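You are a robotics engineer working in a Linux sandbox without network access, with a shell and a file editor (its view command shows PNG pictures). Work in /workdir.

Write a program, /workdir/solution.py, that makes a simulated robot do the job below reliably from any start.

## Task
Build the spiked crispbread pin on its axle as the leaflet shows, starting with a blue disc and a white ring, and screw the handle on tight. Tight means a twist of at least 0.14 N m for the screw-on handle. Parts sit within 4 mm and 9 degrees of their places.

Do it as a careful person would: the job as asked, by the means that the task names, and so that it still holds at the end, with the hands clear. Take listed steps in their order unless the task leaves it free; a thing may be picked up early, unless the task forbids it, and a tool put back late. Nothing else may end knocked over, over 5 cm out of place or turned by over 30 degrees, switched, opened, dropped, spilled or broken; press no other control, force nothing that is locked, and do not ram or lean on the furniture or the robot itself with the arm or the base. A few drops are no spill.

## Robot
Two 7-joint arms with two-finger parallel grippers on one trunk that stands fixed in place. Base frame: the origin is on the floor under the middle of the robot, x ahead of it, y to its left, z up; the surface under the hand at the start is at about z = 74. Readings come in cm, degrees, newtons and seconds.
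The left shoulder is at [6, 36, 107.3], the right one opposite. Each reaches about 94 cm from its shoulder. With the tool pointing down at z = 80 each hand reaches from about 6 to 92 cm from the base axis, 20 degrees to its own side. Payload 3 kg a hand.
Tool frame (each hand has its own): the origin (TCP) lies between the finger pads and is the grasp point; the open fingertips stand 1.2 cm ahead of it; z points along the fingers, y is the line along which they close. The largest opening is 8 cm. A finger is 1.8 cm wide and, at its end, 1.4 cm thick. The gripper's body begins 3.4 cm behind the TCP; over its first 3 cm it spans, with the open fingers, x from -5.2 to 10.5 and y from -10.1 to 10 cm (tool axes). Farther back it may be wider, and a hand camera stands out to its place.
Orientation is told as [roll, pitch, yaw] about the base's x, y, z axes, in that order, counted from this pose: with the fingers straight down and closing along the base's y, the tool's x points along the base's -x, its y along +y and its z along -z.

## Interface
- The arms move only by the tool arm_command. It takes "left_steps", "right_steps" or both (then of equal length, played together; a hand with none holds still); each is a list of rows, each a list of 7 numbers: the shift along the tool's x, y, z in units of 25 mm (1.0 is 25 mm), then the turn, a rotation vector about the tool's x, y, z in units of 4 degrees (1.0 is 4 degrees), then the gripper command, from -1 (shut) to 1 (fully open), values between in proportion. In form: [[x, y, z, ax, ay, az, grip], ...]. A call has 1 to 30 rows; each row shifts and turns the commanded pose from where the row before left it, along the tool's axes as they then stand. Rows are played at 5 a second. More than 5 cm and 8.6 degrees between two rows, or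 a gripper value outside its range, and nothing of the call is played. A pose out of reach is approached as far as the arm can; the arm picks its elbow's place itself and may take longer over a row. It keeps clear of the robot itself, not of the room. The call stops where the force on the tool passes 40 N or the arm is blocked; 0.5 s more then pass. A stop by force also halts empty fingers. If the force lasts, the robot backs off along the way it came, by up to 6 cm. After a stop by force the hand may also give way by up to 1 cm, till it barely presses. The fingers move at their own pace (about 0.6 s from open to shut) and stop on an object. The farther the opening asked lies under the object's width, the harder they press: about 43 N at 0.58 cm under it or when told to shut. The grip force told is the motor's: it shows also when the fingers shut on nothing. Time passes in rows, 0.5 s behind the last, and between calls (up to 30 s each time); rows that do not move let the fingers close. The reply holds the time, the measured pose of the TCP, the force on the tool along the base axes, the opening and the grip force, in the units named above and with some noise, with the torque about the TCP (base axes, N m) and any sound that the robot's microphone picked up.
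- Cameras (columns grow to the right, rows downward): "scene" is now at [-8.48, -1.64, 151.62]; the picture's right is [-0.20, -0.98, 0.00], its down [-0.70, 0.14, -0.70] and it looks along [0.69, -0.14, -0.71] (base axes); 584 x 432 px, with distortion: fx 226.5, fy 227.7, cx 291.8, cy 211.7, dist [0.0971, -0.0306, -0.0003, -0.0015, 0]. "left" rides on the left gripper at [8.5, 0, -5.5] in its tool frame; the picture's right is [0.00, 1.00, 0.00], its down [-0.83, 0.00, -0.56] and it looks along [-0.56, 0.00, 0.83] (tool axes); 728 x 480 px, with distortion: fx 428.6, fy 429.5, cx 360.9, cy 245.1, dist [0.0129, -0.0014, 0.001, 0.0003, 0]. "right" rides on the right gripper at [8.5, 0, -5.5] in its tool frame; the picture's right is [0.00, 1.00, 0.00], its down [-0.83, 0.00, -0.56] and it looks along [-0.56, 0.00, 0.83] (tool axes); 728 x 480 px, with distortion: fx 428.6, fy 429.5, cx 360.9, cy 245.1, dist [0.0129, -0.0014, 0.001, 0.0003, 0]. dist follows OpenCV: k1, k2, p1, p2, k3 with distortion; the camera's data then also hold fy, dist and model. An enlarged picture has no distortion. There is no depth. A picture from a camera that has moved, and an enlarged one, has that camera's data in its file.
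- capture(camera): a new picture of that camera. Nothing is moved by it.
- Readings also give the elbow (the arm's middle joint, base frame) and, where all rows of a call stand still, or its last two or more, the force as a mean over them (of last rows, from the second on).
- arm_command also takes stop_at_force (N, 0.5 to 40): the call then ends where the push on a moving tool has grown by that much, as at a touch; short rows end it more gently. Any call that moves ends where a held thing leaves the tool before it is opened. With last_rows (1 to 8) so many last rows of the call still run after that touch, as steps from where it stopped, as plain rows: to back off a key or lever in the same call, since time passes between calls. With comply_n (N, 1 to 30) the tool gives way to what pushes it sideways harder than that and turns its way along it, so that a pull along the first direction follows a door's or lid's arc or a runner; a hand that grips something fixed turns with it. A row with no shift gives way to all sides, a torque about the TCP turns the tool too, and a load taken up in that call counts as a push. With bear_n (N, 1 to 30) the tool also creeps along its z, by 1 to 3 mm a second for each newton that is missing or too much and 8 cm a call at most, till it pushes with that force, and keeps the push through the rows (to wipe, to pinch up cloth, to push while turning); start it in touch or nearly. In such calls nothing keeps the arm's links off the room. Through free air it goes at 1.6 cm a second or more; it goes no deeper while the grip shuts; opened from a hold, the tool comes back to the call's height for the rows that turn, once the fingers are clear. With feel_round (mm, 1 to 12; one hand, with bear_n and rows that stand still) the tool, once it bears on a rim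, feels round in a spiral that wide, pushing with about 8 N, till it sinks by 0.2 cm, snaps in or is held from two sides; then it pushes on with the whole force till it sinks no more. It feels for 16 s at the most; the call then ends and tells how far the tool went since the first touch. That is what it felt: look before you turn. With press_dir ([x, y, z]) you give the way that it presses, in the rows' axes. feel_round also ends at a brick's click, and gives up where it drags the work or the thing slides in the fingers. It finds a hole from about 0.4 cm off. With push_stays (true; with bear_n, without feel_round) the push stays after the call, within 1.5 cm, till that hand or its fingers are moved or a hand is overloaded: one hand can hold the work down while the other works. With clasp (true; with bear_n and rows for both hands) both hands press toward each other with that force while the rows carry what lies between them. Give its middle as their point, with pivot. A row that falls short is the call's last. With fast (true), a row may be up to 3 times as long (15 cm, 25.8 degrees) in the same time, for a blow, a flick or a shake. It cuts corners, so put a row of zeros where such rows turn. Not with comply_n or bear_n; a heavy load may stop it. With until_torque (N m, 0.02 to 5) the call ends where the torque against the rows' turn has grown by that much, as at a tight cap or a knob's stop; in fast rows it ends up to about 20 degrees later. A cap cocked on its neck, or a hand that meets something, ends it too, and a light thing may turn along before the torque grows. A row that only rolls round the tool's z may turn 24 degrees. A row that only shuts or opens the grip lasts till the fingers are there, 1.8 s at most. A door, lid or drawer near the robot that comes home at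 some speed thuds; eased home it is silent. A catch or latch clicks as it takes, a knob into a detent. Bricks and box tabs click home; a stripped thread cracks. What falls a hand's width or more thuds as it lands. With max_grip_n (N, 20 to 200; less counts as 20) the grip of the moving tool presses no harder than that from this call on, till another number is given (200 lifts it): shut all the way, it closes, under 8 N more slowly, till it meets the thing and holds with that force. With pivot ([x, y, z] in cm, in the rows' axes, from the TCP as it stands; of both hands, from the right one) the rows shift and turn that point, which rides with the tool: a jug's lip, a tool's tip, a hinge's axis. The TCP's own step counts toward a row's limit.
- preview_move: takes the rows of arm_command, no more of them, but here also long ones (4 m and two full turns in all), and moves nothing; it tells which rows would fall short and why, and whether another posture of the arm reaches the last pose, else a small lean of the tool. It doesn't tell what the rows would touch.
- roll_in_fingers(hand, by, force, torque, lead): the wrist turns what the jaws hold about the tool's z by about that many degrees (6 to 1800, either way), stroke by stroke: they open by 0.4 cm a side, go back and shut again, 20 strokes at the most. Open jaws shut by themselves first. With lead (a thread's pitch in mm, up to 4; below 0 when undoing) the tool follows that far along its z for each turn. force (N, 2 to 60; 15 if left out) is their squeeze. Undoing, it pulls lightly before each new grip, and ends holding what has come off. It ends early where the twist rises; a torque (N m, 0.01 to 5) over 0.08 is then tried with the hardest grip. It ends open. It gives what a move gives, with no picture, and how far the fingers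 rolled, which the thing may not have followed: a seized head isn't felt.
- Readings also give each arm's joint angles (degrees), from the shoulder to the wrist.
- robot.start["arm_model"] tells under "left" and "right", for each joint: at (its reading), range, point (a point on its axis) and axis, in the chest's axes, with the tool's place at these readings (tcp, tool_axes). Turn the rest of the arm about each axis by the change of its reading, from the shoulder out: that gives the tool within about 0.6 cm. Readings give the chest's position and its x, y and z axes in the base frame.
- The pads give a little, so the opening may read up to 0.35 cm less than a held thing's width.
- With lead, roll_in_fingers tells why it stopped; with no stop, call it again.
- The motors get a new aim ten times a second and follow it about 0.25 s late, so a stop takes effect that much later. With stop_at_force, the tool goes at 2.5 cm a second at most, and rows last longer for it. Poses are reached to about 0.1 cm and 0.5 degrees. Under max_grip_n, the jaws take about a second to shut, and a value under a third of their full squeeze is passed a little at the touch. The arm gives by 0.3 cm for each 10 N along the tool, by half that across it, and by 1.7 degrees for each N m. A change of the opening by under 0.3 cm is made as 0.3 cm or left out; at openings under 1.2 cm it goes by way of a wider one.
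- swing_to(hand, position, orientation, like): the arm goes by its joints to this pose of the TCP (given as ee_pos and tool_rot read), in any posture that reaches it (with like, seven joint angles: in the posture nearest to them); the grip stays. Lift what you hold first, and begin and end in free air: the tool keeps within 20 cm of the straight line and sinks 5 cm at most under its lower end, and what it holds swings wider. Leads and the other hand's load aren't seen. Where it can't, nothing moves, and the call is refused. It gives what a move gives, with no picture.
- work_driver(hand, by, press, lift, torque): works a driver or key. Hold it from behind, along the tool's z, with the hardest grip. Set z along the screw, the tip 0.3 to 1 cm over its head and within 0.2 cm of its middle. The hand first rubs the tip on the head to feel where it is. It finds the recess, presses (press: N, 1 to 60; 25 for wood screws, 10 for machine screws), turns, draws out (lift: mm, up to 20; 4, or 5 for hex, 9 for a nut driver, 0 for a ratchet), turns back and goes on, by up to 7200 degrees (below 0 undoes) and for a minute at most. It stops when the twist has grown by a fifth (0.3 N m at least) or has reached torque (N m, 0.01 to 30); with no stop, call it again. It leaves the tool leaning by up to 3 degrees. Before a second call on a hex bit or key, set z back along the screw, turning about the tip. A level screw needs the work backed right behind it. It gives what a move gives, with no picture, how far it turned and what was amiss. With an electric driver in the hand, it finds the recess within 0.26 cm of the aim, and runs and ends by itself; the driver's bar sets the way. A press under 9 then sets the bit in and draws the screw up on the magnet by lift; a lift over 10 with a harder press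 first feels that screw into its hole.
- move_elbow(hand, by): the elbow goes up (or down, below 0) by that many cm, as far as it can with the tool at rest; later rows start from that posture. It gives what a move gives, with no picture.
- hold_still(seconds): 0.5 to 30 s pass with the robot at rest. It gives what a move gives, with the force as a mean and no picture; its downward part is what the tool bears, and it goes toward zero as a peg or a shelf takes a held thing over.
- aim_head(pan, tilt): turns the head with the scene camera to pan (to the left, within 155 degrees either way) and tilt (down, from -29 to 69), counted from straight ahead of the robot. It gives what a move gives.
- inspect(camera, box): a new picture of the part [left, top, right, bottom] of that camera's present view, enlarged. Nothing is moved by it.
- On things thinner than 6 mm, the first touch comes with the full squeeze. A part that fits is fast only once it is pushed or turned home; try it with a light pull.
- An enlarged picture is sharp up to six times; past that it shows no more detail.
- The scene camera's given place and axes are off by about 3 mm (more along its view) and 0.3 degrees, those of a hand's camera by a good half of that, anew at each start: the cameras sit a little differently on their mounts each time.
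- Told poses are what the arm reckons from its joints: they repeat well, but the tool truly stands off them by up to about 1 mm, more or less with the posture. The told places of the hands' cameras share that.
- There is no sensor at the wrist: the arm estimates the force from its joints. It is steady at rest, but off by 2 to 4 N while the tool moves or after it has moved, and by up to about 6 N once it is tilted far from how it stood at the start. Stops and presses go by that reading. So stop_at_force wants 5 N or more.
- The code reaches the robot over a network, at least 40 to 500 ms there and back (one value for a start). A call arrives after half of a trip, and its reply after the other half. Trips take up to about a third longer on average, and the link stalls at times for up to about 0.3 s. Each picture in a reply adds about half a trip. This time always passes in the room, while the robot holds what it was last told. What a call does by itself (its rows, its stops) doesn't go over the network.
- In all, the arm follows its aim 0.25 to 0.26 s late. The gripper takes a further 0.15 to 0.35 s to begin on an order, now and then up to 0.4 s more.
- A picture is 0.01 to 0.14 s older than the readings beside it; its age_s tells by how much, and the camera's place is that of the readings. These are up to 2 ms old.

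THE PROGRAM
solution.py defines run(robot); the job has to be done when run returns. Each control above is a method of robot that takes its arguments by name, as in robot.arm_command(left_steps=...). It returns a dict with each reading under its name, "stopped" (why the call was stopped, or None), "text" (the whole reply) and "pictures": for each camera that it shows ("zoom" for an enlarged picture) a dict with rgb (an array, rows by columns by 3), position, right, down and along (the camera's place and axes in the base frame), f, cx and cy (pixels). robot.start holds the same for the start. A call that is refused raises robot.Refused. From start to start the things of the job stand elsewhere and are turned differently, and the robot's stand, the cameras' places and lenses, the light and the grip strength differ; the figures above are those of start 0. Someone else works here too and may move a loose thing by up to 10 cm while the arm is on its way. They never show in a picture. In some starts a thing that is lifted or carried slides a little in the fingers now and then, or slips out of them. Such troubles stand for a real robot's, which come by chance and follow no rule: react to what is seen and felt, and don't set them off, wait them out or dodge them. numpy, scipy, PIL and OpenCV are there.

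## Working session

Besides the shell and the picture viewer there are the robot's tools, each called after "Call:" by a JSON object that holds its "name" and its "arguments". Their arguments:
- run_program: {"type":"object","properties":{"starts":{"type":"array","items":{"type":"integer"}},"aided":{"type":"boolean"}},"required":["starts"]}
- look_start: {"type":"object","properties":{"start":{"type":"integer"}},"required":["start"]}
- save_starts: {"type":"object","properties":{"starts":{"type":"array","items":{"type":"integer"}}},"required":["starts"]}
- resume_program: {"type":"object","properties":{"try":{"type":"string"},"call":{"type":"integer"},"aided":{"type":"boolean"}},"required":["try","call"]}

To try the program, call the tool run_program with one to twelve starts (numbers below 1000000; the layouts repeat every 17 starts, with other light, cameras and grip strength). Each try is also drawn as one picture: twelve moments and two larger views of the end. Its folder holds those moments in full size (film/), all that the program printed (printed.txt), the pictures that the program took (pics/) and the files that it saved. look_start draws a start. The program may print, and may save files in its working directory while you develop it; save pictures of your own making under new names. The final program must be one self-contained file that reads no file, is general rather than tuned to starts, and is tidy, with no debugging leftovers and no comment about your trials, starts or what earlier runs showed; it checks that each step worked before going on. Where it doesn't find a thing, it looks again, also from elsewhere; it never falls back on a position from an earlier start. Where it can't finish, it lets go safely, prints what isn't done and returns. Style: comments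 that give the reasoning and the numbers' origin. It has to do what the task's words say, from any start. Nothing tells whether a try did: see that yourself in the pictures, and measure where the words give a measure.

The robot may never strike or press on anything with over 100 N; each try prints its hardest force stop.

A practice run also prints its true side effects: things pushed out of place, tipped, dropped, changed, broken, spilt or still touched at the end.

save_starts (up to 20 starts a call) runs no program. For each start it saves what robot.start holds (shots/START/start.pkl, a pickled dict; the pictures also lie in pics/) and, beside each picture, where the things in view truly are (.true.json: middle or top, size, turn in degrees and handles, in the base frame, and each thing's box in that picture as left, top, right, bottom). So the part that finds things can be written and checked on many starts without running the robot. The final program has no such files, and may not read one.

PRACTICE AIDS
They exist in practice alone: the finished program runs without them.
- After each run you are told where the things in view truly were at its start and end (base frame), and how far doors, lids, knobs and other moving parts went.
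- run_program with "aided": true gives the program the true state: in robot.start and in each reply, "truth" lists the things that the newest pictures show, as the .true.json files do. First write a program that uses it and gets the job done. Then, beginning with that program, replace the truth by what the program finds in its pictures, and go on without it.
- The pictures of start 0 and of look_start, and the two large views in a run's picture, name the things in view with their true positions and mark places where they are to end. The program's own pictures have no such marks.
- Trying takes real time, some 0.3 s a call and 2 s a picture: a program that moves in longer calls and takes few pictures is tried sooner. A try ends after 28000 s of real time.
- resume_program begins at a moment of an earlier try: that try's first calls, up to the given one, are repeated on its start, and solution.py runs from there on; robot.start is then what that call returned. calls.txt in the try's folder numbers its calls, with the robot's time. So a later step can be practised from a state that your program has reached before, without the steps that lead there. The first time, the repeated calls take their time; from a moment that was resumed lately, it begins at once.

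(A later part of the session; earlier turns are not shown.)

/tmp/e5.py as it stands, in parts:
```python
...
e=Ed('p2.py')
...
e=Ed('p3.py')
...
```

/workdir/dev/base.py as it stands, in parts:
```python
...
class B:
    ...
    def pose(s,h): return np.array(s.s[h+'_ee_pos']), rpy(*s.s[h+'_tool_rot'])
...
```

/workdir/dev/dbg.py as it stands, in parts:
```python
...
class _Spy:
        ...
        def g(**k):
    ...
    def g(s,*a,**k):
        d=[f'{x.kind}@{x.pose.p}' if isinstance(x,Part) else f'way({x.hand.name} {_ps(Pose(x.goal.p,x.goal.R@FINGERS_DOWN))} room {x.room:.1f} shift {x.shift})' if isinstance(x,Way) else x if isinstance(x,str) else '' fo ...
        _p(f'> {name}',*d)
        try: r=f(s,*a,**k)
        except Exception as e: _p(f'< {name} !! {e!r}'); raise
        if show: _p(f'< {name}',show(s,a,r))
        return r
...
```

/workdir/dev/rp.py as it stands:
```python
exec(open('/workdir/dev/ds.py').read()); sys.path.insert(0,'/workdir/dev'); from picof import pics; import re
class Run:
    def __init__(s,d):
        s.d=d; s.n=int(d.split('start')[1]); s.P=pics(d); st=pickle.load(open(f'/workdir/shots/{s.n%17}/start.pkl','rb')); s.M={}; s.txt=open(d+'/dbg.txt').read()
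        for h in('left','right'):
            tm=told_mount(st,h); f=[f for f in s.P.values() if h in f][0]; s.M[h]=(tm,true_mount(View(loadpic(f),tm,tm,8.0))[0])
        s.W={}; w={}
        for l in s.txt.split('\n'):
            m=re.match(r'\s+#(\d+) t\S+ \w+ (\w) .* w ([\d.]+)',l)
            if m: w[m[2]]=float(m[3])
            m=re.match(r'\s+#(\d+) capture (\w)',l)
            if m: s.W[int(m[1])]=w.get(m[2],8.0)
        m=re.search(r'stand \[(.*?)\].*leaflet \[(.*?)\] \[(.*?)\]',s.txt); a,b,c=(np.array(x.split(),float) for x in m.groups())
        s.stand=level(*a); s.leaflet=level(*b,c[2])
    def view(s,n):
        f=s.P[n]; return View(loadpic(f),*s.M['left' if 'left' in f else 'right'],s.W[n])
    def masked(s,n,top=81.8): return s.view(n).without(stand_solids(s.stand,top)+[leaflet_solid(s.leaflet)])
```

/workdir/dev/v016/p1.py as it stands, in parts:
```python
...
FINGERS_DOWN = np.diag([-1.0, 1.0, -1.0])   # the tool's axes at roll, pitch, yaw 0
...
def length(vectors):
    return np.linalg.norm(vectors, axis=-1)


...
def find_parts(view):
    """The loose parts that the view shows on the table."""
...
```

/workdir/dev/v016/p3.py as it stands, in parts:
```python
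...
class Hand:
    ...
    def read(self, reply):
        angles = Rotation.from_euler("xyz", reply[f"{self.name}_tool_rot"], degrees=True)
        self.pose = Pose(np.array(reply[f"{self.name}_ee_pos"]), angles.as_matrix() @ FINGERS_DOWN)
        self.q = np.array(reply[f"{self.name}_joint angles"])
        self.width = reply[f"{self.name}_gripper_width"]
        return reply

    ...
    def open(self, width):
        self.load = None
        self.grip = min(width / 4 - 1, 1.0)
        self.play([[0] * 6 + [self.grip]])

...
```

View /workdir/pics/m1.png

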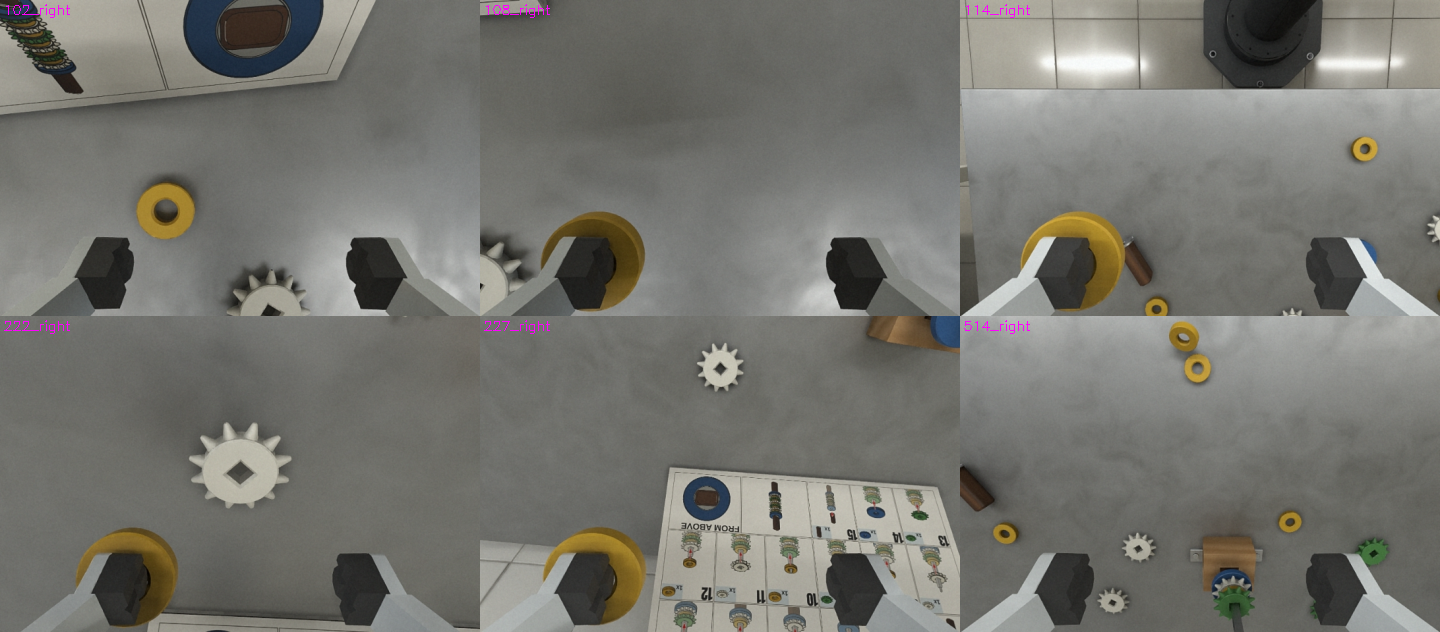

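```bash
cd /workdir && cat > dev/draglog.py <<'E'
exec(open('/workdir/dev/rp.py').read())
rows=[]
for d in sys.argv[1:]:
    r=Run(d); L=r.txt.split('\n')
    for i,l in enumerate(L):
        m=re.match(r'> drag (\w+)@\[(.*?)\] way\((\w+) \[(.*?)\] \[(.*?)\] room \S+ shift \[(.*?)\]',l)
        if not m: continue
        k=m[1]; p,g,e,sh=(np.array(m[j].split(),float) for j in (2,4,5,6))
        js=[j for j in range(i,min(i+16,len(L))) if "'bear_n': 8" in L[j]]
        if not js: continue
        j=js[0]; P=lambda l:np.array(re.search(r'n\d+ \[(.*?)\]',l)[1].split(','),float)
        a,b=P(L[j-1]),P(L[j]); c=int(re.search(r'#(\d+) capture',L[j+2])[1]) if 'capture' in L[j+2] else None
        R=Rotation.from_euler('xyz',e,degrees=True).as_matrix()@FINGERS_DOWN; fin=np.sign(e[0])
        offs=[g+R@np.array([-.75*np.sign(round(e[1])),5.2*f,1.1])-p for f in(-1,1)]; off=min(offs,key=length)
        u=sh/length(sh); got=[q for q in find_parts(r.masked(c)) if q.kind==k and length(q.pose.p-p-sh/2)<length(sh)/2+2] if c else []
        share=round((got[0].pose.p-p)@u/((b-a)@u),2) if got else None
        rows.append((k,e[1],f'{k[:2]} tilt {e[1]:3.0f} far {length(sh):2.0f} lead {off@u:4.1f} touch {a[2]-g[2]:5.2f} sink {a[2]-b[2]:5.2f} carried {share} {d[5:].replace("start","")}'))
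for x in sorted(rows,key=lambda x:(x[0],abs(x[1]))): print(x[2])
E
python3 dev/draglog.py runs/013_* runs/014_* runs/015_* runs/016_* > /tmp/drags.txt; grep -c . /tmp/drags.txt; awk '{k=$1" "$3; n[k]++; s[k]=s[k]" "$11"/"$13} END{for(k in n) print k,":",s[k]}' /tmp/drags.txt | sort
```

```text
77
di -15 :  0.04/1.01 0.03/1.0 0.05/1.0
di 0 :  0.11/0.99 0.14/0.98 0.05/0.94 0.02/0.97
di 30 :  0.11/1.03 0.07/0.99
gr -15 :  0.13/0.87 0.02/0.91 0.05/0.97
gr 0 :  0.10/0.87 0.12/0.94 0.02/0.93 0.07/0.88 0.09/0.87 0.08/0.93 0.09/0.86
gr 15 :  0.10/0.87 0.13/0.86 0.09/0.94 0.05/0.84
gr 30 :  0.07/0.95 0.14/0.94 0.10/0.9 0.08/0.96 0.10/0.91
gr 42 :  1.07/None 0.07/0.94
ha -15 :  1.72/None
ha 0 :  0.06/1.01 0.03/1.03
sp -15 :  0.08/0.87 1.00/0.32 0.05/0.93 0.03/0.91 0.13/0.99 0.11/0.94 0.10/0.93 0.08/0.92 0.04/0.94 0.05/0.93
sp 0 :  0.12/0.92 0.02/0.96 0.06/0.95 0.03/0.86 0.05/0.86
sp 15 :  0.07/0.95 0.12/0.89 0.07/0.91 0.10/0.92 0.11/0.94 0.08/0.92 0.06/0.96 0.05/0.94
sp 30 :  0.14/0.98 0.02/0.97 0.51/0.94 0.58/None 0.11/0.96
sp 42 :  0.11/1.03
wh -15 :  0.12/0.9 0.06/0.95 0.05/0.92
wh 0 :  0.07/0.89 0.09/0.91 0.05/0.88 0.02/0.9 0.08/0.91 0.06/0.89 0.05/0.92
wh 15 :  0.07/0.9 0.05/0.89
wh 30 :  0.09/0.91 0.12/0.95 0.14/0.87
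```

```bash
cd /workdir; ls; wc -l dev/p1.py dev/p2.py dev/p3.py
```

```text
build.sh
dev
pics
runs
shots
solution.py
start0
  624 dev/p1.py
  372 dev/p2.py
  674 dev/p3.py
 1670 total
```

```bash
cd /workdir; cat dev/p2.py
```

```text
# ---------------------------------------------------------------- the arms and the room

# The arm as spheres, checked against pictures of it. The wrist's: (toward the robot's
# middle, back along the forearm, radius). The others: (x, y, z in the tool frame, radius),
# a finger's y counted from its pad.
WRIST_SPHERES = [(-1, 0, 5), (2.5, 0, 5.3), (5.5, 0, 5.3), (8.3, 0, 5.2), (9, 6, 4.2),
                 (9, 10, 3.7), (8, 14, 3.7), (5, 18, 5), (0, 22, 6), (0, 28, 6)]
HAND_SPHERES = ([(0, 0, -back, 4.7) for back in (12, 15, 18, 21, 24)]
                + [(0, y, z, r) for y in np.linspace(-8.3, 8.3, 9) for z, r in ((-5.6, 2.4), (-8.6, 2.8))]
                + [(-3.8, 0, -5.9, 2.1), (-3.8, 0, -7.6, 2.1), (9.2, 0, -6.4, 1.8), (6.5, 0, -7.8, 1.2),
                   (0, 7.2, -12.5, 3.2), (0, -7.2, -12.5, 3.2)])
FINGER_SPHERES = ([(x, 0.7, z, 0.75) for x in (-0.3, 0.3) for z in (0.45, -0.4)]
                  + [(0, 1.6, -1.8, 1.1), (0, 2, -3, 1.1)])
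BODY = np.s_[..., :len(WRIST_SPHERES) + len(HAND_SPHERES)]
SWIVELS = (0, 25, -25, 50)      # third joint: swings the elbow, and the thick wrist with it

FINGER_TIP = 1.2                # ahead of the TCP
TRAVEL = TABLE + 31             # TCP height of swings: what it holds stays over the stud
ACROSS = -20                    # a hand's y toward its own side: the other arm is parked beyond that
HOVER = 7.0                     # there the camera's axis meets the tool's
HANDLE_DEPTH = 1.1              # TCP over an upright handle's middle: its top ends 1 cm short of the palm
LEAST_ROOM, FAIR_ROOM, ROOMY = 0.5, 1.2, 3.0    # clearance that will just do, will do, is plenty


class Arm:
    """Kinematics of one arm. Every method takes a whole batch of postures."""

    def __init__(self, name, start):
        model = start["arm_model"][name]
        chest = Pose(np.array(start["chest position"]), np.array(start["chest axes"]).T)
        self.side = 1 if name == "left" else -1
        self.zero, self.limits = np.array(model["at"]), np.array(model["range"])
        self.points, self.axes = chest(np.array(model["point"])), np.array(model["axis"]) @ chest.R.T
        self.axes /= length(self.axes)[:, None]
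        axes = Rotation.from_matrix(np.array(model["tool_axes"]).T).as_matrix()
        self.tool = chest @ Pose(np.array(model["tcp"]), axes)
        self.shoulder = self.points[0]

    def forward(self, q):
        """TCP, tool axes, and a point on and the direction of each joint's axis."""
        R, shift = np.tile(np.eye(3), (len(q), 1, 1)), np.zeros((len(q), 3))
        points, axes = [], []
        for i in range(7):
            points.append(R @ self.points[i] + shift)
            axes.append(R @ self.axes[i])
            R = R @ turn(self.axes[i], q[:, i] - self.zero[i])
            shift = points[-1] - R @ self.points[i]
        return R @ self.tool.p + shift, R @ self.tool.R, np.stack(points, 1), np.stack(axes, 1)

    def solve(self, p, R, q, rounds=4, free=np.ones(7)):
        """The postures nearest to q that reach the poses, and which of them the joints allow."""
        for _ in range(rounds):
            tcp, axes, points, lines = self.forward(q)
            twist = Rotation.from_matrix(R @ axes.transpose(0, 2, 1)).as_rotvec()
            error = np.hstack([(p - tcp) / 100, 0.3 * twist])
            effect = np.concatenate([np.cross(lines, tcp[:, None] - points) / 100, 0.3 * lines], 2) * free[:, None]
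            damped = effect.transpose(0, 2, 1) @ effect + 1e-5 * np.eye(6)
            step = np.degrees(times(effect, np.linalg.solve(damped, error[..., None])[..., 0]))
            q = q + step / np.maximum(1, abs(step).max(1, keepdims=True) / 25)
            q[:, 3] = np.maximum(q[:, 3], 30)       # the elbow is straight at about 27 degrees
        allowed = ((q > self.limits[:, 0] + 6) & (q < self.limits[:, 1] - 6)).all(1) & (q[:, 3] > 36)
        return q, allowed & (length(error) < 1e-3)

    def posture(self, p, R, swivel):
        """Elbow-up postures for the poses, with the third joint at swivel."""
        q = np.tile([0, 35.0, 0, 85, 0, 60, 0], (len(p), 1))
        heading = -self.side * azimuth(p - self.shoulder)
        yaw = azimuth(R[:, :, 1]) - 90
        middle = self.limits[6].mean()
        q[:, 0], q[:, 2] = heading - 0.7 * swivel, swivel
        q[:, 6] = middle + wrap(heading + self.side * yaw - middle, 360)
        free = np.array([1, 1, 0, 1, 1, 1, 1])
        q, _ = self.solve(p, R, q, 11, free)
        q[:, 6] = middle + wrap(q[:, 6] - middle, 360)
        q, allowed = self.solve(p, R, q, 2, free)
        return q, allowed & (self.side * p[:, 1] > ACROSS)

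    def spheres(self, q, width):
        tcp, axes, points, lines = self.forward(q)
        wrist, inward = points[:, 5], -self.side * lines[:, 5]
        back = lines[:, 4] * np.sign((lines[:, 4] * (points[:, 3] - wrist)).sum(1))[:, None]
        on_wrist = np.stack([wrist + a * inward + b * back for a, b, _ in WRIST_SPHERES], 1)
        on_tool = np.array(HAND_SPHERES + [(x, way * (width / 2 + y), z, r)
                                           for way in (-1, 1) for x, y, z, r in FINGER_SPHERES])
        centres = np.concatenate([on_wrist, tcp[:, None] + on_tool[:, :3] @ axes.transpose(0, 2, 1)], 1)
        return centres, np.append([r for _, _, r in WRIST_SPHERES], on_tool[:, 3])


def outside(*gaps):
    """Signed distance to a solid, from the signed distances to its pairs of faces."""
    gaps = np.stack(gaps, -1)
    return length(np.maximum(gaps, 0)) + np.minimum(gaps.max(-1), 0)


def footprint(kind, pose):
    """Middles of the upright cylinders of RADIUS[kind] that cover a part, and its top."""
    if kind == "handle":
        return pose(np.outer([-3, -1, 1, 2.5], Z)), pose.p[2] + 1.6 + 2 * abs(pose.R[2, 2])
    return pose.p[None], pose.p[2] + THICK[kind] / 2


class Room:
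    """What is known of the things on the table."""

    def __init__(self):
        self.stand = self.leaflet = None
        self.stack_top = TABLE + COLLAR_TOP
        self.parts = []
        self.failed = []        # tool poses at which a step went wrong

    def setbacks(self, p, R):
        """How often a step went wrong at about these tool poses: within 4 cm and 25 degrees."""
        count = np.zeros(len(p))
        for pose in self.failed:
            cosine = ((R * pose.R).sum((1, 2)) - 1) / 2
            count += (length(p - pose.p) < 4) & (cosine > np.cos(np.radians(25)))
        return count

    def to_fixtures(self, points):
        """Distance to the stand with what is on it, and to the leaflet."""
        x, y, z = np.moveaxis(self.stand.inverse()(points), -1, 0)
        r, top = np.hypot(x, y), self.stack_top - TABLE
        gaps = [outside(abs(x) - a, abs(y) - b, z - c) for a, b, c in (BLOCK, TABS)]
        gaps += [outside(r - 0.7, z - STUD_TOP), outside(r - 1.6, z - COLLAR_TOP),
                 outside(r - 2.9, z - top, COLLAR_TOP - z) + 99 * (top < COLLAR_TOP + 0.1)]
        x, y, z = np.moveaxis(self.leaflet.inverse()(points), -1, 0)
        gaps.append(outside((LEAFLET_LEAN * z - x) / np.hypot(1, LEAFLET_LEAN),
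                            abs(y) - LEAFLET_WIDTH / 2, z - LEAFLET_HEIGHT))
        return np.min(gaps, 0)

    def to_parts(self, points, but):
        gap = np.full(points.shape[:-1], 99.0)
        for part in self.parts:
            if part is not but:
                middles, top = footprint(part.kind, part.pose)
                for middle in middles:
                    gap = np.minimum(gap, outside(length((points - middle)[..., :2]) - RADIUS[part.kind],
                                                  points[..., 2] - top))
        return gap

    def clearance(self, arm, q, width, but=None):
        """Room round each posture. Loose parts are light and seen closely, so their gap counts double."""
        centres, radii = arm.spheres(q, width)
        gap = np.minimum(self.to_fixtures(centres) - radii, 2 * (self.to_parts(centres, but) - radii))
        over_table = (centres[..., 2] - radii)[BODY].min(1) > TABLE + 0.5
        return np.where(over_table, np.minimum(gap.min(1), ROOMY), -1)

    def is_blocked(self, hand, goal, but):
        """Whether the hand, going on to this pose, would meet a loose part."""
        q, _ = hand.arm.solve(goal.p[None], goal.R[None], hand.q[None], rounds=6)
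        centres, radii = hand.arm.spheres(q, hand.width)
        return (self.to_parts(centres, but) < radii).any()

    def rate(self, arm, p, R, width, but):
        """Tries each tool pose with each swivel: pose index, posture and clearance of those that reach."""
        hopeful = (length((p - arm.shoulder)[:, :2]) < 94) & (self.setbacks(p, R) < 3)
        index, swivel = grid(np.flatnonzero(hopeful), SWIVELS)
        if not len(index):
            return index, np.zeros((0, 7)), np.zeros(0)
        q, allowed = arm.posture(p[index], R[index], swivel)
        room = np.where(allowed, self.clearance(arm, q, width, but), -1)
        return index[room > LEAST_ROOM], q[room > LEAST_ROOM], room[room > LEAST_ROOM]

    def follow(self, arm, q, shift, width, but):
        """Postures after a straight move of the tool, and the least clearance on the way."""
        p, R = arm.forward(q)[:2]
        room = np.full(len(q), ROOMY)
        for share in np.linspace(0, 1, int(length(shift).max() / 2.5) + 2)[1:]:
            q, allowed = arm.solve(p + share * shift, R, q)
            room = np.minimum(room, np.where(allowed, self.clearance(arm, q, width, but), -1))
        return q, room

    def way_up(self, arm, q, width, but):
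        """Leaves the table straight up, and beyond HOVER may slant toward a reach of 60 cm: far out
        the reach is shorter up there, and near the shoulder the upper arm would twist right round.
        Returns the postures at the top and the clearance."""
        q, low_room = self.follow(arm, q, HOVER * Z, width, but)
        p = arm.forward(q)[0]
        outward = (p - arm.shoulder) * [1, 1, 0]
        reach = length(outward)
        rise = np.outer(np.maximum(TRAVEL - p[:, 2], 0), Z)
        slant = rise + outward * (np.maximum(60 - reach, -6) / reach)[:, None]
        straight, room = self.follow(arm, q, rise, width, but)
        slanted, other_room = self.follow(arm, q, slant, width, but)
        # What the hand holds stands up to 5.5 cm off the TCP.
        load_room = self.to_fixtures(p + np.linspace(0, 1, 12)[:, None, None] * slant).min(0) - 5.5
        better = np.where(reach < 54, np.minimum(other_room, load_room) > ROOMY - 0.1, other_room > room + 0.2)
        room = np.where(better, other_room, room)
        return np.where(better[:, None], slanted, straight), np.minimum(low_room, room)

    def swing_room(self, arm, q_from, q_to, width):
        """Clearance of a swing that turns all joints evenly, for the arm and what it may hold."""
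        q = np.linspace(q_from, q_to, 25)
        held = arm.forward(q)[0] - 3 * Z
        return min(self.clearance(arm, q, width).min(), self.to_fixtures(held).min() - 3)

    def hide_fixtures(self, view):
        return view.without(stand_solids(self.stand, self.stack_top) + [leaflet_solid(self.leaflet)])

    def note(self, view):
        """Takes over the parts that the view shows and forgets those that it should show but doesn't."""
        view = self.hide_fixtures(view)
        seen = []
        for new in find_parts(view):
            known = [part for part in self.parts if length(part.pose.p - new.pose.p) < 2.5]
            same = next((part for part in known if part.kind == new.kind), None)
            if same and (new.distance < same.distance + 10 or length(same.pose.p - new.pose.p) > 0.8):
                same.pose, same.distance = new.pose, new.distance
            seen.append(same or new)
            self.parts = [part for part in self.parts if part not in known] + seen[-1:]
        self.parts = [part for part in self.parts if part in seen
                      or not view.shows(circle(RADIUS[part.kind], 0) + part.pose.p).all()]
        return seen

# ---------------------------------------------------------------- planning


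@dataclass
class Way:
    """How a hand gets down to a pose: it swings to the entry posture, then moves straight."""
    hand: "Hand"
    goal: Pose
    entry: np.ndarray
    room: float
    merit: float
    shift: np.ndarray = None    # of a drag


def strain(q):
    """Cost of a posture, in cm of clearance: a swivelled elbow, a nearly straight or folded one,
    or a straight wrist, where its two rolling joints line up and spin."""
    elbow = np.clip((50 - q[:, 3]) / 30, 0, 1) + np.clip((q[:, 3] - 145) / 10, 0, 1)
    return abs(q[:, 2]) / 100 + elbow + np.clip((18 - abs(q[:, 5])) / 12, 0, 1.5)


def find_way(room, hands, p, R, cost, width, but=None):
    """The best way to one of the tool poses, or None."""
    ways, cost = [], cost + room.setbacks(p, R)
    for hand in hands:
        index, q, gap = room.rate(hand.arm, p, R, width, but)
        price = cost[index] + strain(q) + length(p[index] - hand.arm.shoulder) / 100
        best = np.argsort(price - gap)[:24]
        if len(best):
            entry, up_gap = room.way_up(hand.arm, q[best], width, but)
            for i, top, least in zip(best, entry, np.minimum(gap[best], up_gap)):
                if least > LEAST_ROOM:
                    ways.append(Way(hand, Pose(p[index[i]], R[index[i]]), top, least, least - price[i]))
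    return max(ways, key=lambda way: way.merit, default=None)


def has_spin(kind):
    """Whether its turn about its own axis shows."""
    return kind in RINGS + ("handle",)


def opening(kind):
    """Wide enough for a part seen 3 mm wrong, narrow enough to get between its neighbours."""
    return 4.6 if kind == "handle" else 2 * RADIUS[kind] + 1.2


def tip_drop(tilt):
    """How far the fingertips' rounded corners (0.65 cm from their middle) reach under the TCP."""
    return 0.95 * np.cos(np.radians(tilt)) + 0.65 * abs(np.sin(np.radians(tilt))) + 0.25


def grasps(kind, pose, only_to_move=False):
    """Tool poses (points, axes, cost) from which the part can go on to the axle."""
    if kind != "handle":
        # A ring is held by two spikes on each pad, so the jaws close midway between spikes.
        yaw = np.arange(0, 360, 30) + azimuth(pose.R[:, 0]) + FIRST_SPIKE.get(kind, 0) + 15
        if kind not in RINGS:
            yaw = np.arange(0, 360, 15)
        p = np.tile([*pose.p[:2], TABLE + FINGER_TIP + 0.1], (len(yaw), 1))
        return p, tool_axes(yaw), abs(wrap(yaw, 360)) / 400
    if is_standing(pose):
        yaw = azimuth(pose.R[:, 0]) + np.array([0, 180])
        return np.tile(pose(HANDLE_DEPTH * Z), (2, 1)), tool_axes(yaw), abs(wrap(yaw, 360)) / 400
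    # Taken at 45 degrees near its top, the handle stands upright with the tool at -45 degrees;
    # the hand's body and its camera then clear the table by about 1 cm.
    end, tilt, along = grid([0], [45], [2.0])
    if only_to_move:
        end, tilt, along = grid([0, 180], [0, -15, 15, 30, 42], [0, -1.5, 1.5, 2.5])
    p = pose(np.outer(along, Z))
    p[:, 2] = np.maximum(p[:, 2], TABLE + tip_drop(tilt) + 0.2)
    return p, tool_axes(azimuth(pose.R[:, 2]) + end, tilt), abs(tilt) / 100 + abs(along) / 10


def ease_of_grasp(room, hands, kind, poses, but):
    """For each pose that the part might lie in, the clearance of its best grasp."""
    sets = [grasps(kind, pose) for pose in poses]
    owner = np.concatenate([np.full(len(p), i) for i, (p, _, _) in enumerate(sets)])
    p, R = (np.concatenate([one[k] for one in sets]) for k in (0, 1))
    ease = np.full(len(poses), -1.0)
    for hand in hands:
        index, q, gap = room.rate(hand.arm, p, R, opening(kind), but)
        np.maximum.at(ease, owner[index], gap - strain(q))
    return ease


def free_spots(room, hands, but, count=8):
    """Places on the table that all these hands reach easily, with the most room round them."""
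    x, y = grid(np.arange(42, 76, 2), np.arange(-44, 45, 2))
    spots = np.stack([x, y, np.full(len(x), TABLE + 0.5)], 1)
    for hand in hands:
        # Nearer than 50 cm an arm folds so far that its elbow swings out; beyond 74 it can't rise straight.
        reach = length((spots - hand.arm.shoulder)[:, :2])
        spots = spots[(reach > 50) & (reach < 74) & (hand.arm.side * spots[:, 1] > ACROSS + 3)]
    gap = np.minimum(np.minimum(room.to_parts(spots, but), room.to_fixtures(spots) - 6), 13)
    merit = gap - length(spots - [52, 0, TABLE]) / 20
    chosen = []
    for i in np.argsort(-merit):
        if gap[i] > 4.5 and len(chosen) < count and all(length(spots[i] - spot) > 7 for spot in chosen):
            chosen.append(spots[i])
    return chosen


def drag_contacts(part):
    """Tool poses (points, axes, cost) that set one open finger on top of the part, and where on it."""
    yaw, tilt, finger = grid(np.arange(0, 360, 15), [0, -15, 15, 30, 42, 50], [-1, 1])
    # Rolled by 7 degrees, the idle finger passes 1.1 cm higher, over the other parts.
    R = tool_axes(yaw, tilt) @ turn(X, 7 * finger)
    corner = np.stack([-0.75 * np.sign(tilt), 5.2 * finger, np.full(len(yaw), 1.1)], 1)
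    top = part.pose.p + (1.4 if part.kind == "handle" else THICK[part.kind] / 2) * Z
    # Between the hole and the rim of even the smallest part.
    offsets = np.zeros((1, 3)) if part.kind == "handle" else circle(1.3, 0, 8)[:-1]
    index, spot = grid(np.arange(len(yaw)), np.arange(len(offsets)))
    return (top - times(R, corner))[index] + offsets[spot], R[index], abs(tilt[index]) / 80, offsets[spot]


def find_drag(room, goal_room, hands, part):
    """The best straight drag to where the part can be grasped in goal_room, or None."""
    if part.kind == "handle" and is_standing(part.pose):
        return None
    heading, far = grid(np.arange(0, 360, 15), [4, 7, 10, 13, 17, 21])
    shifts = far[:, None] * turn(Z, heading)[:, :, 0]
    path = footprint(part.kind, part.pose)[0] + np.linspace(0.1, 1, 19)[:, None, None, None] * shifts[:, None]
    path[..., 2] = TABLE + 0.4
    to_fixtures = room.to_fixtures(path).min((0, 2)) - RADIUS[part.kind]
    to_parts = room.to_parts(path - 0.3 * Z, part).min((0, 2)) - RADIUS[part.kind]
    # Brushing another loose part aside does no harm, but is a last resort.
    cost = far / 15 + np.clip(0.5 - to_parts, 0, None) * 2
    if part.kind == "handle":
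        cost += length(np.cross(shifts, part.pose.R[:, 2])) / far       # sideways it may roll over
    ease = ease_of_grasp(goal_room, hands, part.kind, [part.pose + shift for shift in shifts], part)
    # A drag that doesn't get there by itself must at least bring the part nearer to such a place.
    goals = np.vstack([shifts[ease > 1], (free_spots(room, hands, part, 1) or [room.stand.p]) - part.pose.p])
    left = length(shifts[:, None] - goals).min(1)
    cost += np.where(ease > 1, (ROOMY - ease) / 2, 2 + left / 4)
    possible = (to_fixtures > 0.3) & (to_parts > -1.2) & (left < length(goals).min() - 2)
    useful = sorted(np.flatnonzero(possible), key=lambda i: cost[i])[:16]
    p, R, contact_cost, offsets = drag_contacts(part)
    contact_cost = contact_cost + room.setbacks(p, R)
    ways = []
    for hand in hands:
        index, q, gap = room.rate(hand.arm, p, R, 8, part)
        price = contact_cost[index] + strain(q)
        best = np.argsort(price - gap)[:150]
        if not len(best) or not useful:
            continue
        entry, up_gap = room.way_up(hand.arm, q[best], 8, part)
        for i in useful:
            end, drag_gap = room.follow(hand.arm, q[best], shifts[i], 8, part)
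            least = np.min([gap[best], up_gap, drag_gap, room.follow(hand.arm, end, HOVER * Z, 8, part)[1]], 0)
            # A fingertip that slips soon drops off the leading edge; from behind it catches in the hole.
            leading = 0.4 * offsets[index[best]] @ shifts[i] / far[i]
            merit = np.where(least > LEAST_ROOM, least - price[best] - leading - cost[i], -np.inf)
            k = merit.argmax()
            if least[k] > LEAST_ROOM:
                goal = Pose(p[index[best[k]]], R[index[best[k]]])
                ways.append(Way(hand, goal, entry[k], least[k], merit[k], shifts[i]))
    return max(ways, key=lambda way: way.merit, default=None)
```

```bash
cd /workdir; cat dev/p3.py | head -340
```

```text
# ---------------------------------------------------------------- moving a hand


class Trouble(Exception):
    """A step didn't work; it may be tried again."""


class GiveUp(Exception):
    """The job can't go on."""


# Places to look from: x, y to the hand's own side, tilt. From 34 cm over the table the first
# two, with both hands, show all of the work area; the others show it from other sides.
LOOKOUTS = [(44, 25, 28), (60, 21, 0), (50, 45, 15), (68, 35, 0), (50, 0, 15), (66, 5, 0)]
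LOOKOUT_HEIGHT = TABLE + 34
PARKING = (42, 45)

TOUCH = 7       # N: the force estimate is off by up to 4 N while the tool moves
GRIP = 35       # N: firm on the rigid parts
SCREW_GRIP = 20     # N: on flats 1.5 cm wide the jaws are prised open from 0.3 N m on, which spares the thread
PRISE = 0.026       # cm that they then open for each degree: the flats' width times a degree
TIGHT = 0.23        # N m: the 0.14 asked for, plus three times the error of a measured twist


class Hand:
    """One arm with its gripper and camera, and its latest readings."""

    def __init__(self, robot, name):
        self.robot, self.name = robot, name
        self.arm = Arm(name, robot.start)
        self.read(robot.start)
        self.told_mount = self.arm.tool.inverse() @ camera_pose(robot.start["pictures"][name])
        self.mount = self.told_mount
        self.calibrated = False
        self.grip = 1.0
        self.parked = False
        self.entry = self.pose      # where its way down began
        self.load = None            # the part in its fingers, with the pose that it lay in
        self.held = None            # that part's pose in the tool frame
        self.axle = None            # the stand as this arm sees it, if it reaches over it

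    def read(self, reply):
        angles = Rotation.from_euler("xyz", reply[f"{self.name}_tool_rot"], degrees=True)
        self.pose = Pose(np.array(reply[f"{self.name}_ee_pos"]), angles.as_matrix() @ FINGERS_DOWN)
        self.q = np.array(reply[f"{self.name}_joint angles"])
        self.width = reply[f"{self.name}_gripper_width"]
        return reply

    def look(self):
        picture = self.robot.capture(camera=self.name)["pictures"][self.name]
        if not self.calibrated and self.width > 7.5:
            mount, quality = true_mount(View(picture, self.told_mount, self.told_mount, self.width))
            if quality > 0.9:
                self.mount, self.calibrated = mount, True
        return View(picture, self.told_mount, self.mount, self.width)

    def play(self, rows, **options):
        """Plays the rows, 30 to a call; returns why they were stopped, or None."""
        for first in range(0, len(rows), 30):
            steps = [[float(value) for value in row] for row in rows[first:first + 30]]
            stopped = self.read(self.robot.arm_command(**{f"{self.name}_steps": steps}, **options))["stopped"]
            if stopped:
                return stopped
        return None

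    def rows(self, poses, step):
        rows, last = [], self.pose
        for pose in poses:
            twist = last.turn_to(pose)
            count = int(max(length(pose.p - last.p) / step, length(twist) / 7)) + 1
            for i in range(count):
                shift = (pose.p - last.p) @ last.toward(pose, i / count).R
                rows.append([*shift / count / 2.5, *twist / count / 4, self.grip])
            last = pose
        return rows

    def move(self, *poses, step=2.0):
        """Through free air. At 2 cm a row even a blow on the stand stays near 50 N."""
        stopped = self.play(self.rows(poses, step))
        if stopped or length(self.pose.p - poses[-1].p) > 1:
            raise Trouble(f"the {self.name} hand didn't get through: {stopped or 'out of reach'}")

    def place(self, pose):
        """Like move, but also takes out what the joints' friction leaves over."""
        for _ in range(3):
            self.move(pose, step=1.0)
            if length(self.pose.p - pose.p) < 0.07 and length(self.pose.turn_to(pose)) < 0.6:
                return

    def feel(self, pose, step=0.15):
        """Goes toward the pose and ends at a touch; returns whether there was one.
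        The stop comes a good row late, and against the table a folded arm builds up 10 N in 1 mm."""
        return bool(self.play(self.rows([pose], step), stop_at_force=TOUCH))

    def torque(self):
        """About the vertical, against a clockwise turn. One reading scatters by 0.05 N m."""
        replies = [self.read(self.robot.hold_still(seconds=0.5)) for _ in range(5)]
        return np.mean([reply[f"{self.name}_wrist_torque"][2] for reply in replies])

    def roll(self, degrees, **options):
        """Turns clockwise at up to 30 degrees a second, so that a stop comes only 8 degrees late."""
        count = int(np.ceil(degrees / 6))
        return self.play([[0, 0, 0, 0, 0, degrees / count / 4, self.grip]] * count, **options)

    def holds(self, kind):
        """Whether the jaws stand at the part's width; the pads give by up to 0.35 cm."""
        least, most = (HANDLE_FLATS, 3.0) if kind == "handle" else (2 * RADIUS[kind] - 0.2, 2 * RADIUS[kind])
        return least - 0.4 < self.width < most + 0.1

    def open(self, width):
        self.load = None
        self.grip = min(width / 4 - 1, 1.0)
        self.play([[0] * 6 + [self.grip]])

    def shut(self, force):
        self.grip = -1.0
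        self.play([[0] * 6 + [self.grip]], max_grip_n=force)

    def swing(self, q):
        """Goes to the posture by its joints; returns False where the robot finds no way."""
        p, R = (value[0] for value in self.arm.forward(q[None])[:2])
        if abs(q - self.q).max() > 1:
            angles = Rotation.from_matrix(R @ FINGERS_DOWN).as_euler("xyz", degrees=True)
            try:
                stopped = self.read(self.robot.swing_to(hand=self.name, position=p.tolist(),
                                                        orientation=angles.tolist(), like=q.tolist()))["stopped"]
            except self.robot.Refused:
                return False
            if stopped or length(self.pose.p - p) > 2:
                self.entry = self.pose
                raise Trouble(f"the {self.name} arm's swing failed: {stopped or 'it fell short'}")
        self.entry = Pose(p, R)
        return True

    def swing_round(self, q, direct=True):
        """Like swing, by way of a high place in front where the direct way is tight or refused."""
        if direct and self.swing(q):
            return
        for x, y in ((48, 25), (58, 40), (60, 15), (50, 45)):
            if self.swing(self.posture(x, self.arm.side * y, LOOKOUT_HEIGHT + 4)) and self.swing(q):
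                return
        raise Trouble(f"the {self.name} arm finds no way")

    def posture(self, x, y, z, yaw=0.0, tilt=0.0):
        """The plain posture for this place of the TCP, or None where it is out of reach."""
        q, allowed = self.arm.posture(np.array([[x, y, z]], float), tool_axes(yaw, tilt)[None], np.zeros(1))
        return q[0] if allowed[0] else None

    def rise(self):
        """Straight up from the table, then on to where the way down began."""
        if self.pose.p[2] < self.entry.p[2] - 1:
            lift = min(HOVER, self.entry.p[2] - self.pose.p[2])
            self.move(self.pose + lift * Z, Pose(self.entry.p, self.pose.R), step=2.5)

# ---------------------------------------------------------------- the work

TRIES = 8


class Job:
    def __init__(self, robot):
        self.hands = [Hand(robot, name) for name in ("left", "right")]
        self.room = Room()
        self.stacked = 0
        self.handle_on = False
        self.twist = self.handle_yaw = 0.0

    # ---- getting about

    def builders(self):
        return [hand for hand in self.hands if hand.axle]

    def park(self, hand):
        if not hand.parked:
            hand.rise()
            hand.swing_round(hand.posture(PARKING[0], hand.arm.side * PARKING[1], LOOKOUT_HEIGHT))
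            hand.parked = True

    def swing(self, hand, q):
        """Swings one arm, with the other parked."""
        for other in self.hands:
            if other is not hand:
                self.park(other)
        hand.rise()
        hand.parked = False
        hand.swing_round(q, direct=self.room.swing_room(hand.arm, hand.q, q, hand.width) > 2)

    def go_down(self, way):
        """Takes the way as far as HOVER over its goal."""
        self.swing(way.hand, way.entry)
        way.hand.move(way.goal + HOVER * Z)

    # ---- looking round

    def survey(self):
        """Finds the stand, the leaflet and the loose parts."""
        views = []
        for number, (x, y, tilt) in enumerate(LOOKOUTS):
            for hand in sorted(self.hands, key=lambda hand: hand.arm.side * hand.pose.p[1]):
                hand.parked = False
                hand.swing_round(hand.posture(x, hand.arm.side * y, LOOKOUT_HEIGHT, tilt=tilt))
                views.append(hand.look())
                if y < 20:      # there the two hands would meet
                    self.park(hand)
            if number == 0:
                continue
            stand, quality = max(filter(None, map(find_stand, views)), key=lambda found: found[1], default=(None, 0))
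            if quality > 0.7 and all(hand.calibrated for hand in self.hands):
                leaflet, quality = find_leaflet(views, stand)
                if quality > 0.5:
                    break
        else:
            raise GiveUp("the stand and the leaflet were not found")
        self.room.stand, self.room.leaflet = stand, leaflet
        for view in views:
            self.room.note(view)

    def over_axle(self, hand, yaw=0.0):
        return hand.posture(*self.room.stand.p[:2], TRAVEL, yaw)

    def measure_axle(self):
        """Each arm that reaches well over the axle sees it for itself: its own error of 1 mm then cancels."""
        for hand in self.hands:
            q = self.over_axle(hand)
            if q is None or q[3] < 45:
                continue
            for yaw in (0, -45 * hand.arm.side):
                self.swing(hand, self.over_axle(hand, yaw))
                view = hand.look()
                self.room.note(view)
                pose, quality = fit([view], STAND, self.room.stand, [0.5, 0.5, 0.05, 0, 0, 2], 0.5)
                if quality > 0.7:
                    hand.axle = pose
                    break
        if not self.builders():
            raise GiveUp("no hand reaches over the axle")
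        self.room.stand = self.builders()[0].axle

    def loose(self, kind):
        """The loose parts of this kind; looks from more and more places while some are missing."""
        def known():
            return [part for part in self.room.parts if part.kind == kind]

        needed = (ORDER[self.stacked:] + ["handle"]).count(kind)
        hands = sorted(self.hands, key=lambda hand: hand.parked)
        for places in (LOOKOUTS[:2], LOOKOUTS[2:]):
            for hand, (x, y, tilt) in itertools.product(hands, places):
                if len(known()) < needed:
                    hand.open(8)
                    self.swing(hand, hand.posture(x, hand.arm.side * y, LOOKOUT_HEIGHT, tilt=tilt))
                    self.room.note(hand.look())
        return known()

    def approach(self, part, way):
        """Goes down to HOVER and looks: the part has to lie within 1.5 cm of where the way was
        planned to, with nothing in the fingers' way. Returns the goal, moved with the part."""
        planned = part.pose.p
        self.go_down(way)
        seen = part in self.room.note(way.hand.look())
        if not seen and part in self.room.parts:
            self.room.parts.remove(part)
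        if not seen or length(part.pose.p - planned) > 1.5:
            raise Trouble(f"the {part.kind} is no longer where it was seen")
        goal = way.goal + (part.pose.p - planned) * [1, 1, 0]
        if self.room.is_blocked(way.hand, goal, part):
            raise Trouble(f"another part lies too near the {part.kind}")
        return goal

    # ---- taking and putting down

    def pick(self, part, way, only_to_move=False):
        """Grips the part and lifts it."""
        hand, kind = way.hand, part.kind

        def grasp():
            options = [Pose(p, R) for p, R, _ in zip(*grasps(kind, part.pose, only_to_move))]
            misses = [length(pose.p - way.goal.p) + length(pose.turn_to(way.goal)) / 10 for pose in options]
            if min(misses) > 2.5:
                raise Trouble(f"the {kind} lies differently than planned")
            return options[np.argmin(misses)]

        hand.grip = opening(kind) / 4 - 1
        self.room.failed.append(way.goal)       # until it has worked
        self.approach(part, way)
        goal = grasp()
        if kind == "handle":
            if hand.feel(goal, step=0.5):
                raise Trouble("the fingers met something beside the handle")
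            height = 0.0
        else:
            # The parts are flat: the fingertips find the table and stay 1 mm over it.
            hand.move(goal + 1.7 * Z)
            if not hand.feel(goal + -0.7 * Z) or hand.pose.p[2] > goal.p[2] + 0.35:
                raise Trouble(f"the fingers didn't come down beside the {kind}")
            height = hand.pose.p[2] - TABLE - FINGER_TIP
            hand.place(goal + height * Z)

        # Someone may have moved the part meanwhile, so it is measured once more between the fingers.
        view = hand.look()
        pose, quality = fit([view], SHAPES[kind], part.pose + height * Z, [0.3, 0.3, 0.04, 0, 0, 3 * has_spin(kind)])
        if quality < 0.4:       # in the hand's shadow a white ring shows only two thirds of its edges
            raise Trouble(f"the {kind} isn't between the fingers")
        part.pose = pose + -height * Z
        goal = grasp() + height * Z
        if length(hand.pose.p - goal.p) > 0.07:
            hand.place(goal)
        hand.shut(GRIP)
        if not hand.holds(kind):
            hand.open(opening(kind))
            raise Trouble(f"the fingers didn't shut on the {kind}")
        hand.load, hand.held = part, hand.pose.inverse() @ pose
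        hand.held.p[1] = 0      # the jaws centre it
        self.room.parts.remove(part)
        self.room.failed.pop()
        hand.rise()

    def check_load(self, hand, play_along=0.3):
        """Measures where the part now sits in the fingers; it may have slid on the way."""
        kind, held = hand.load.kind, hand.held
        if not hand.holds(kind):
            raise Trouble(f"the {kind} slipped out of the fingers")
        view = hand.look().in_tool_frame()
        play = [0.3, 0.1, play_along, 2, 4, 4 * has_spin(kind)]
        best, quality = fit([view], SHAPES[kind], held, play)
        if quality < 0.8:
            for x, z, tilt in zip(*grid([-0.5, 0, 0.5], [0, 1.5 * play_along], [-12, 0, 12])):
                guess = Pose(held.p + [x, 0, z], turn(Y, tilt) @ held.R)
                other, other_quality = fit([view], SHAPES[kind], guess, np.multiply(play, 2), 0.5)
                if other_quality > quality + 0.05:
                    best, quality = other, other_quality
        if quality > GOOD_FIT:
            hand.held = best

    def put_down(self, hand, places):
        """Sets the held part down in the best of these poses."""
        kind = hand.load.kind
        tools = [place @ hand.held.inverse() for place in places]
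        way = find_way(self.room, [hand], np.array([tool.p for tool in tools]), np.array([tool.R for tool in tools]),
                       np.arange(len(tools)) / len(tools), opening(kind)) if tools else None
```

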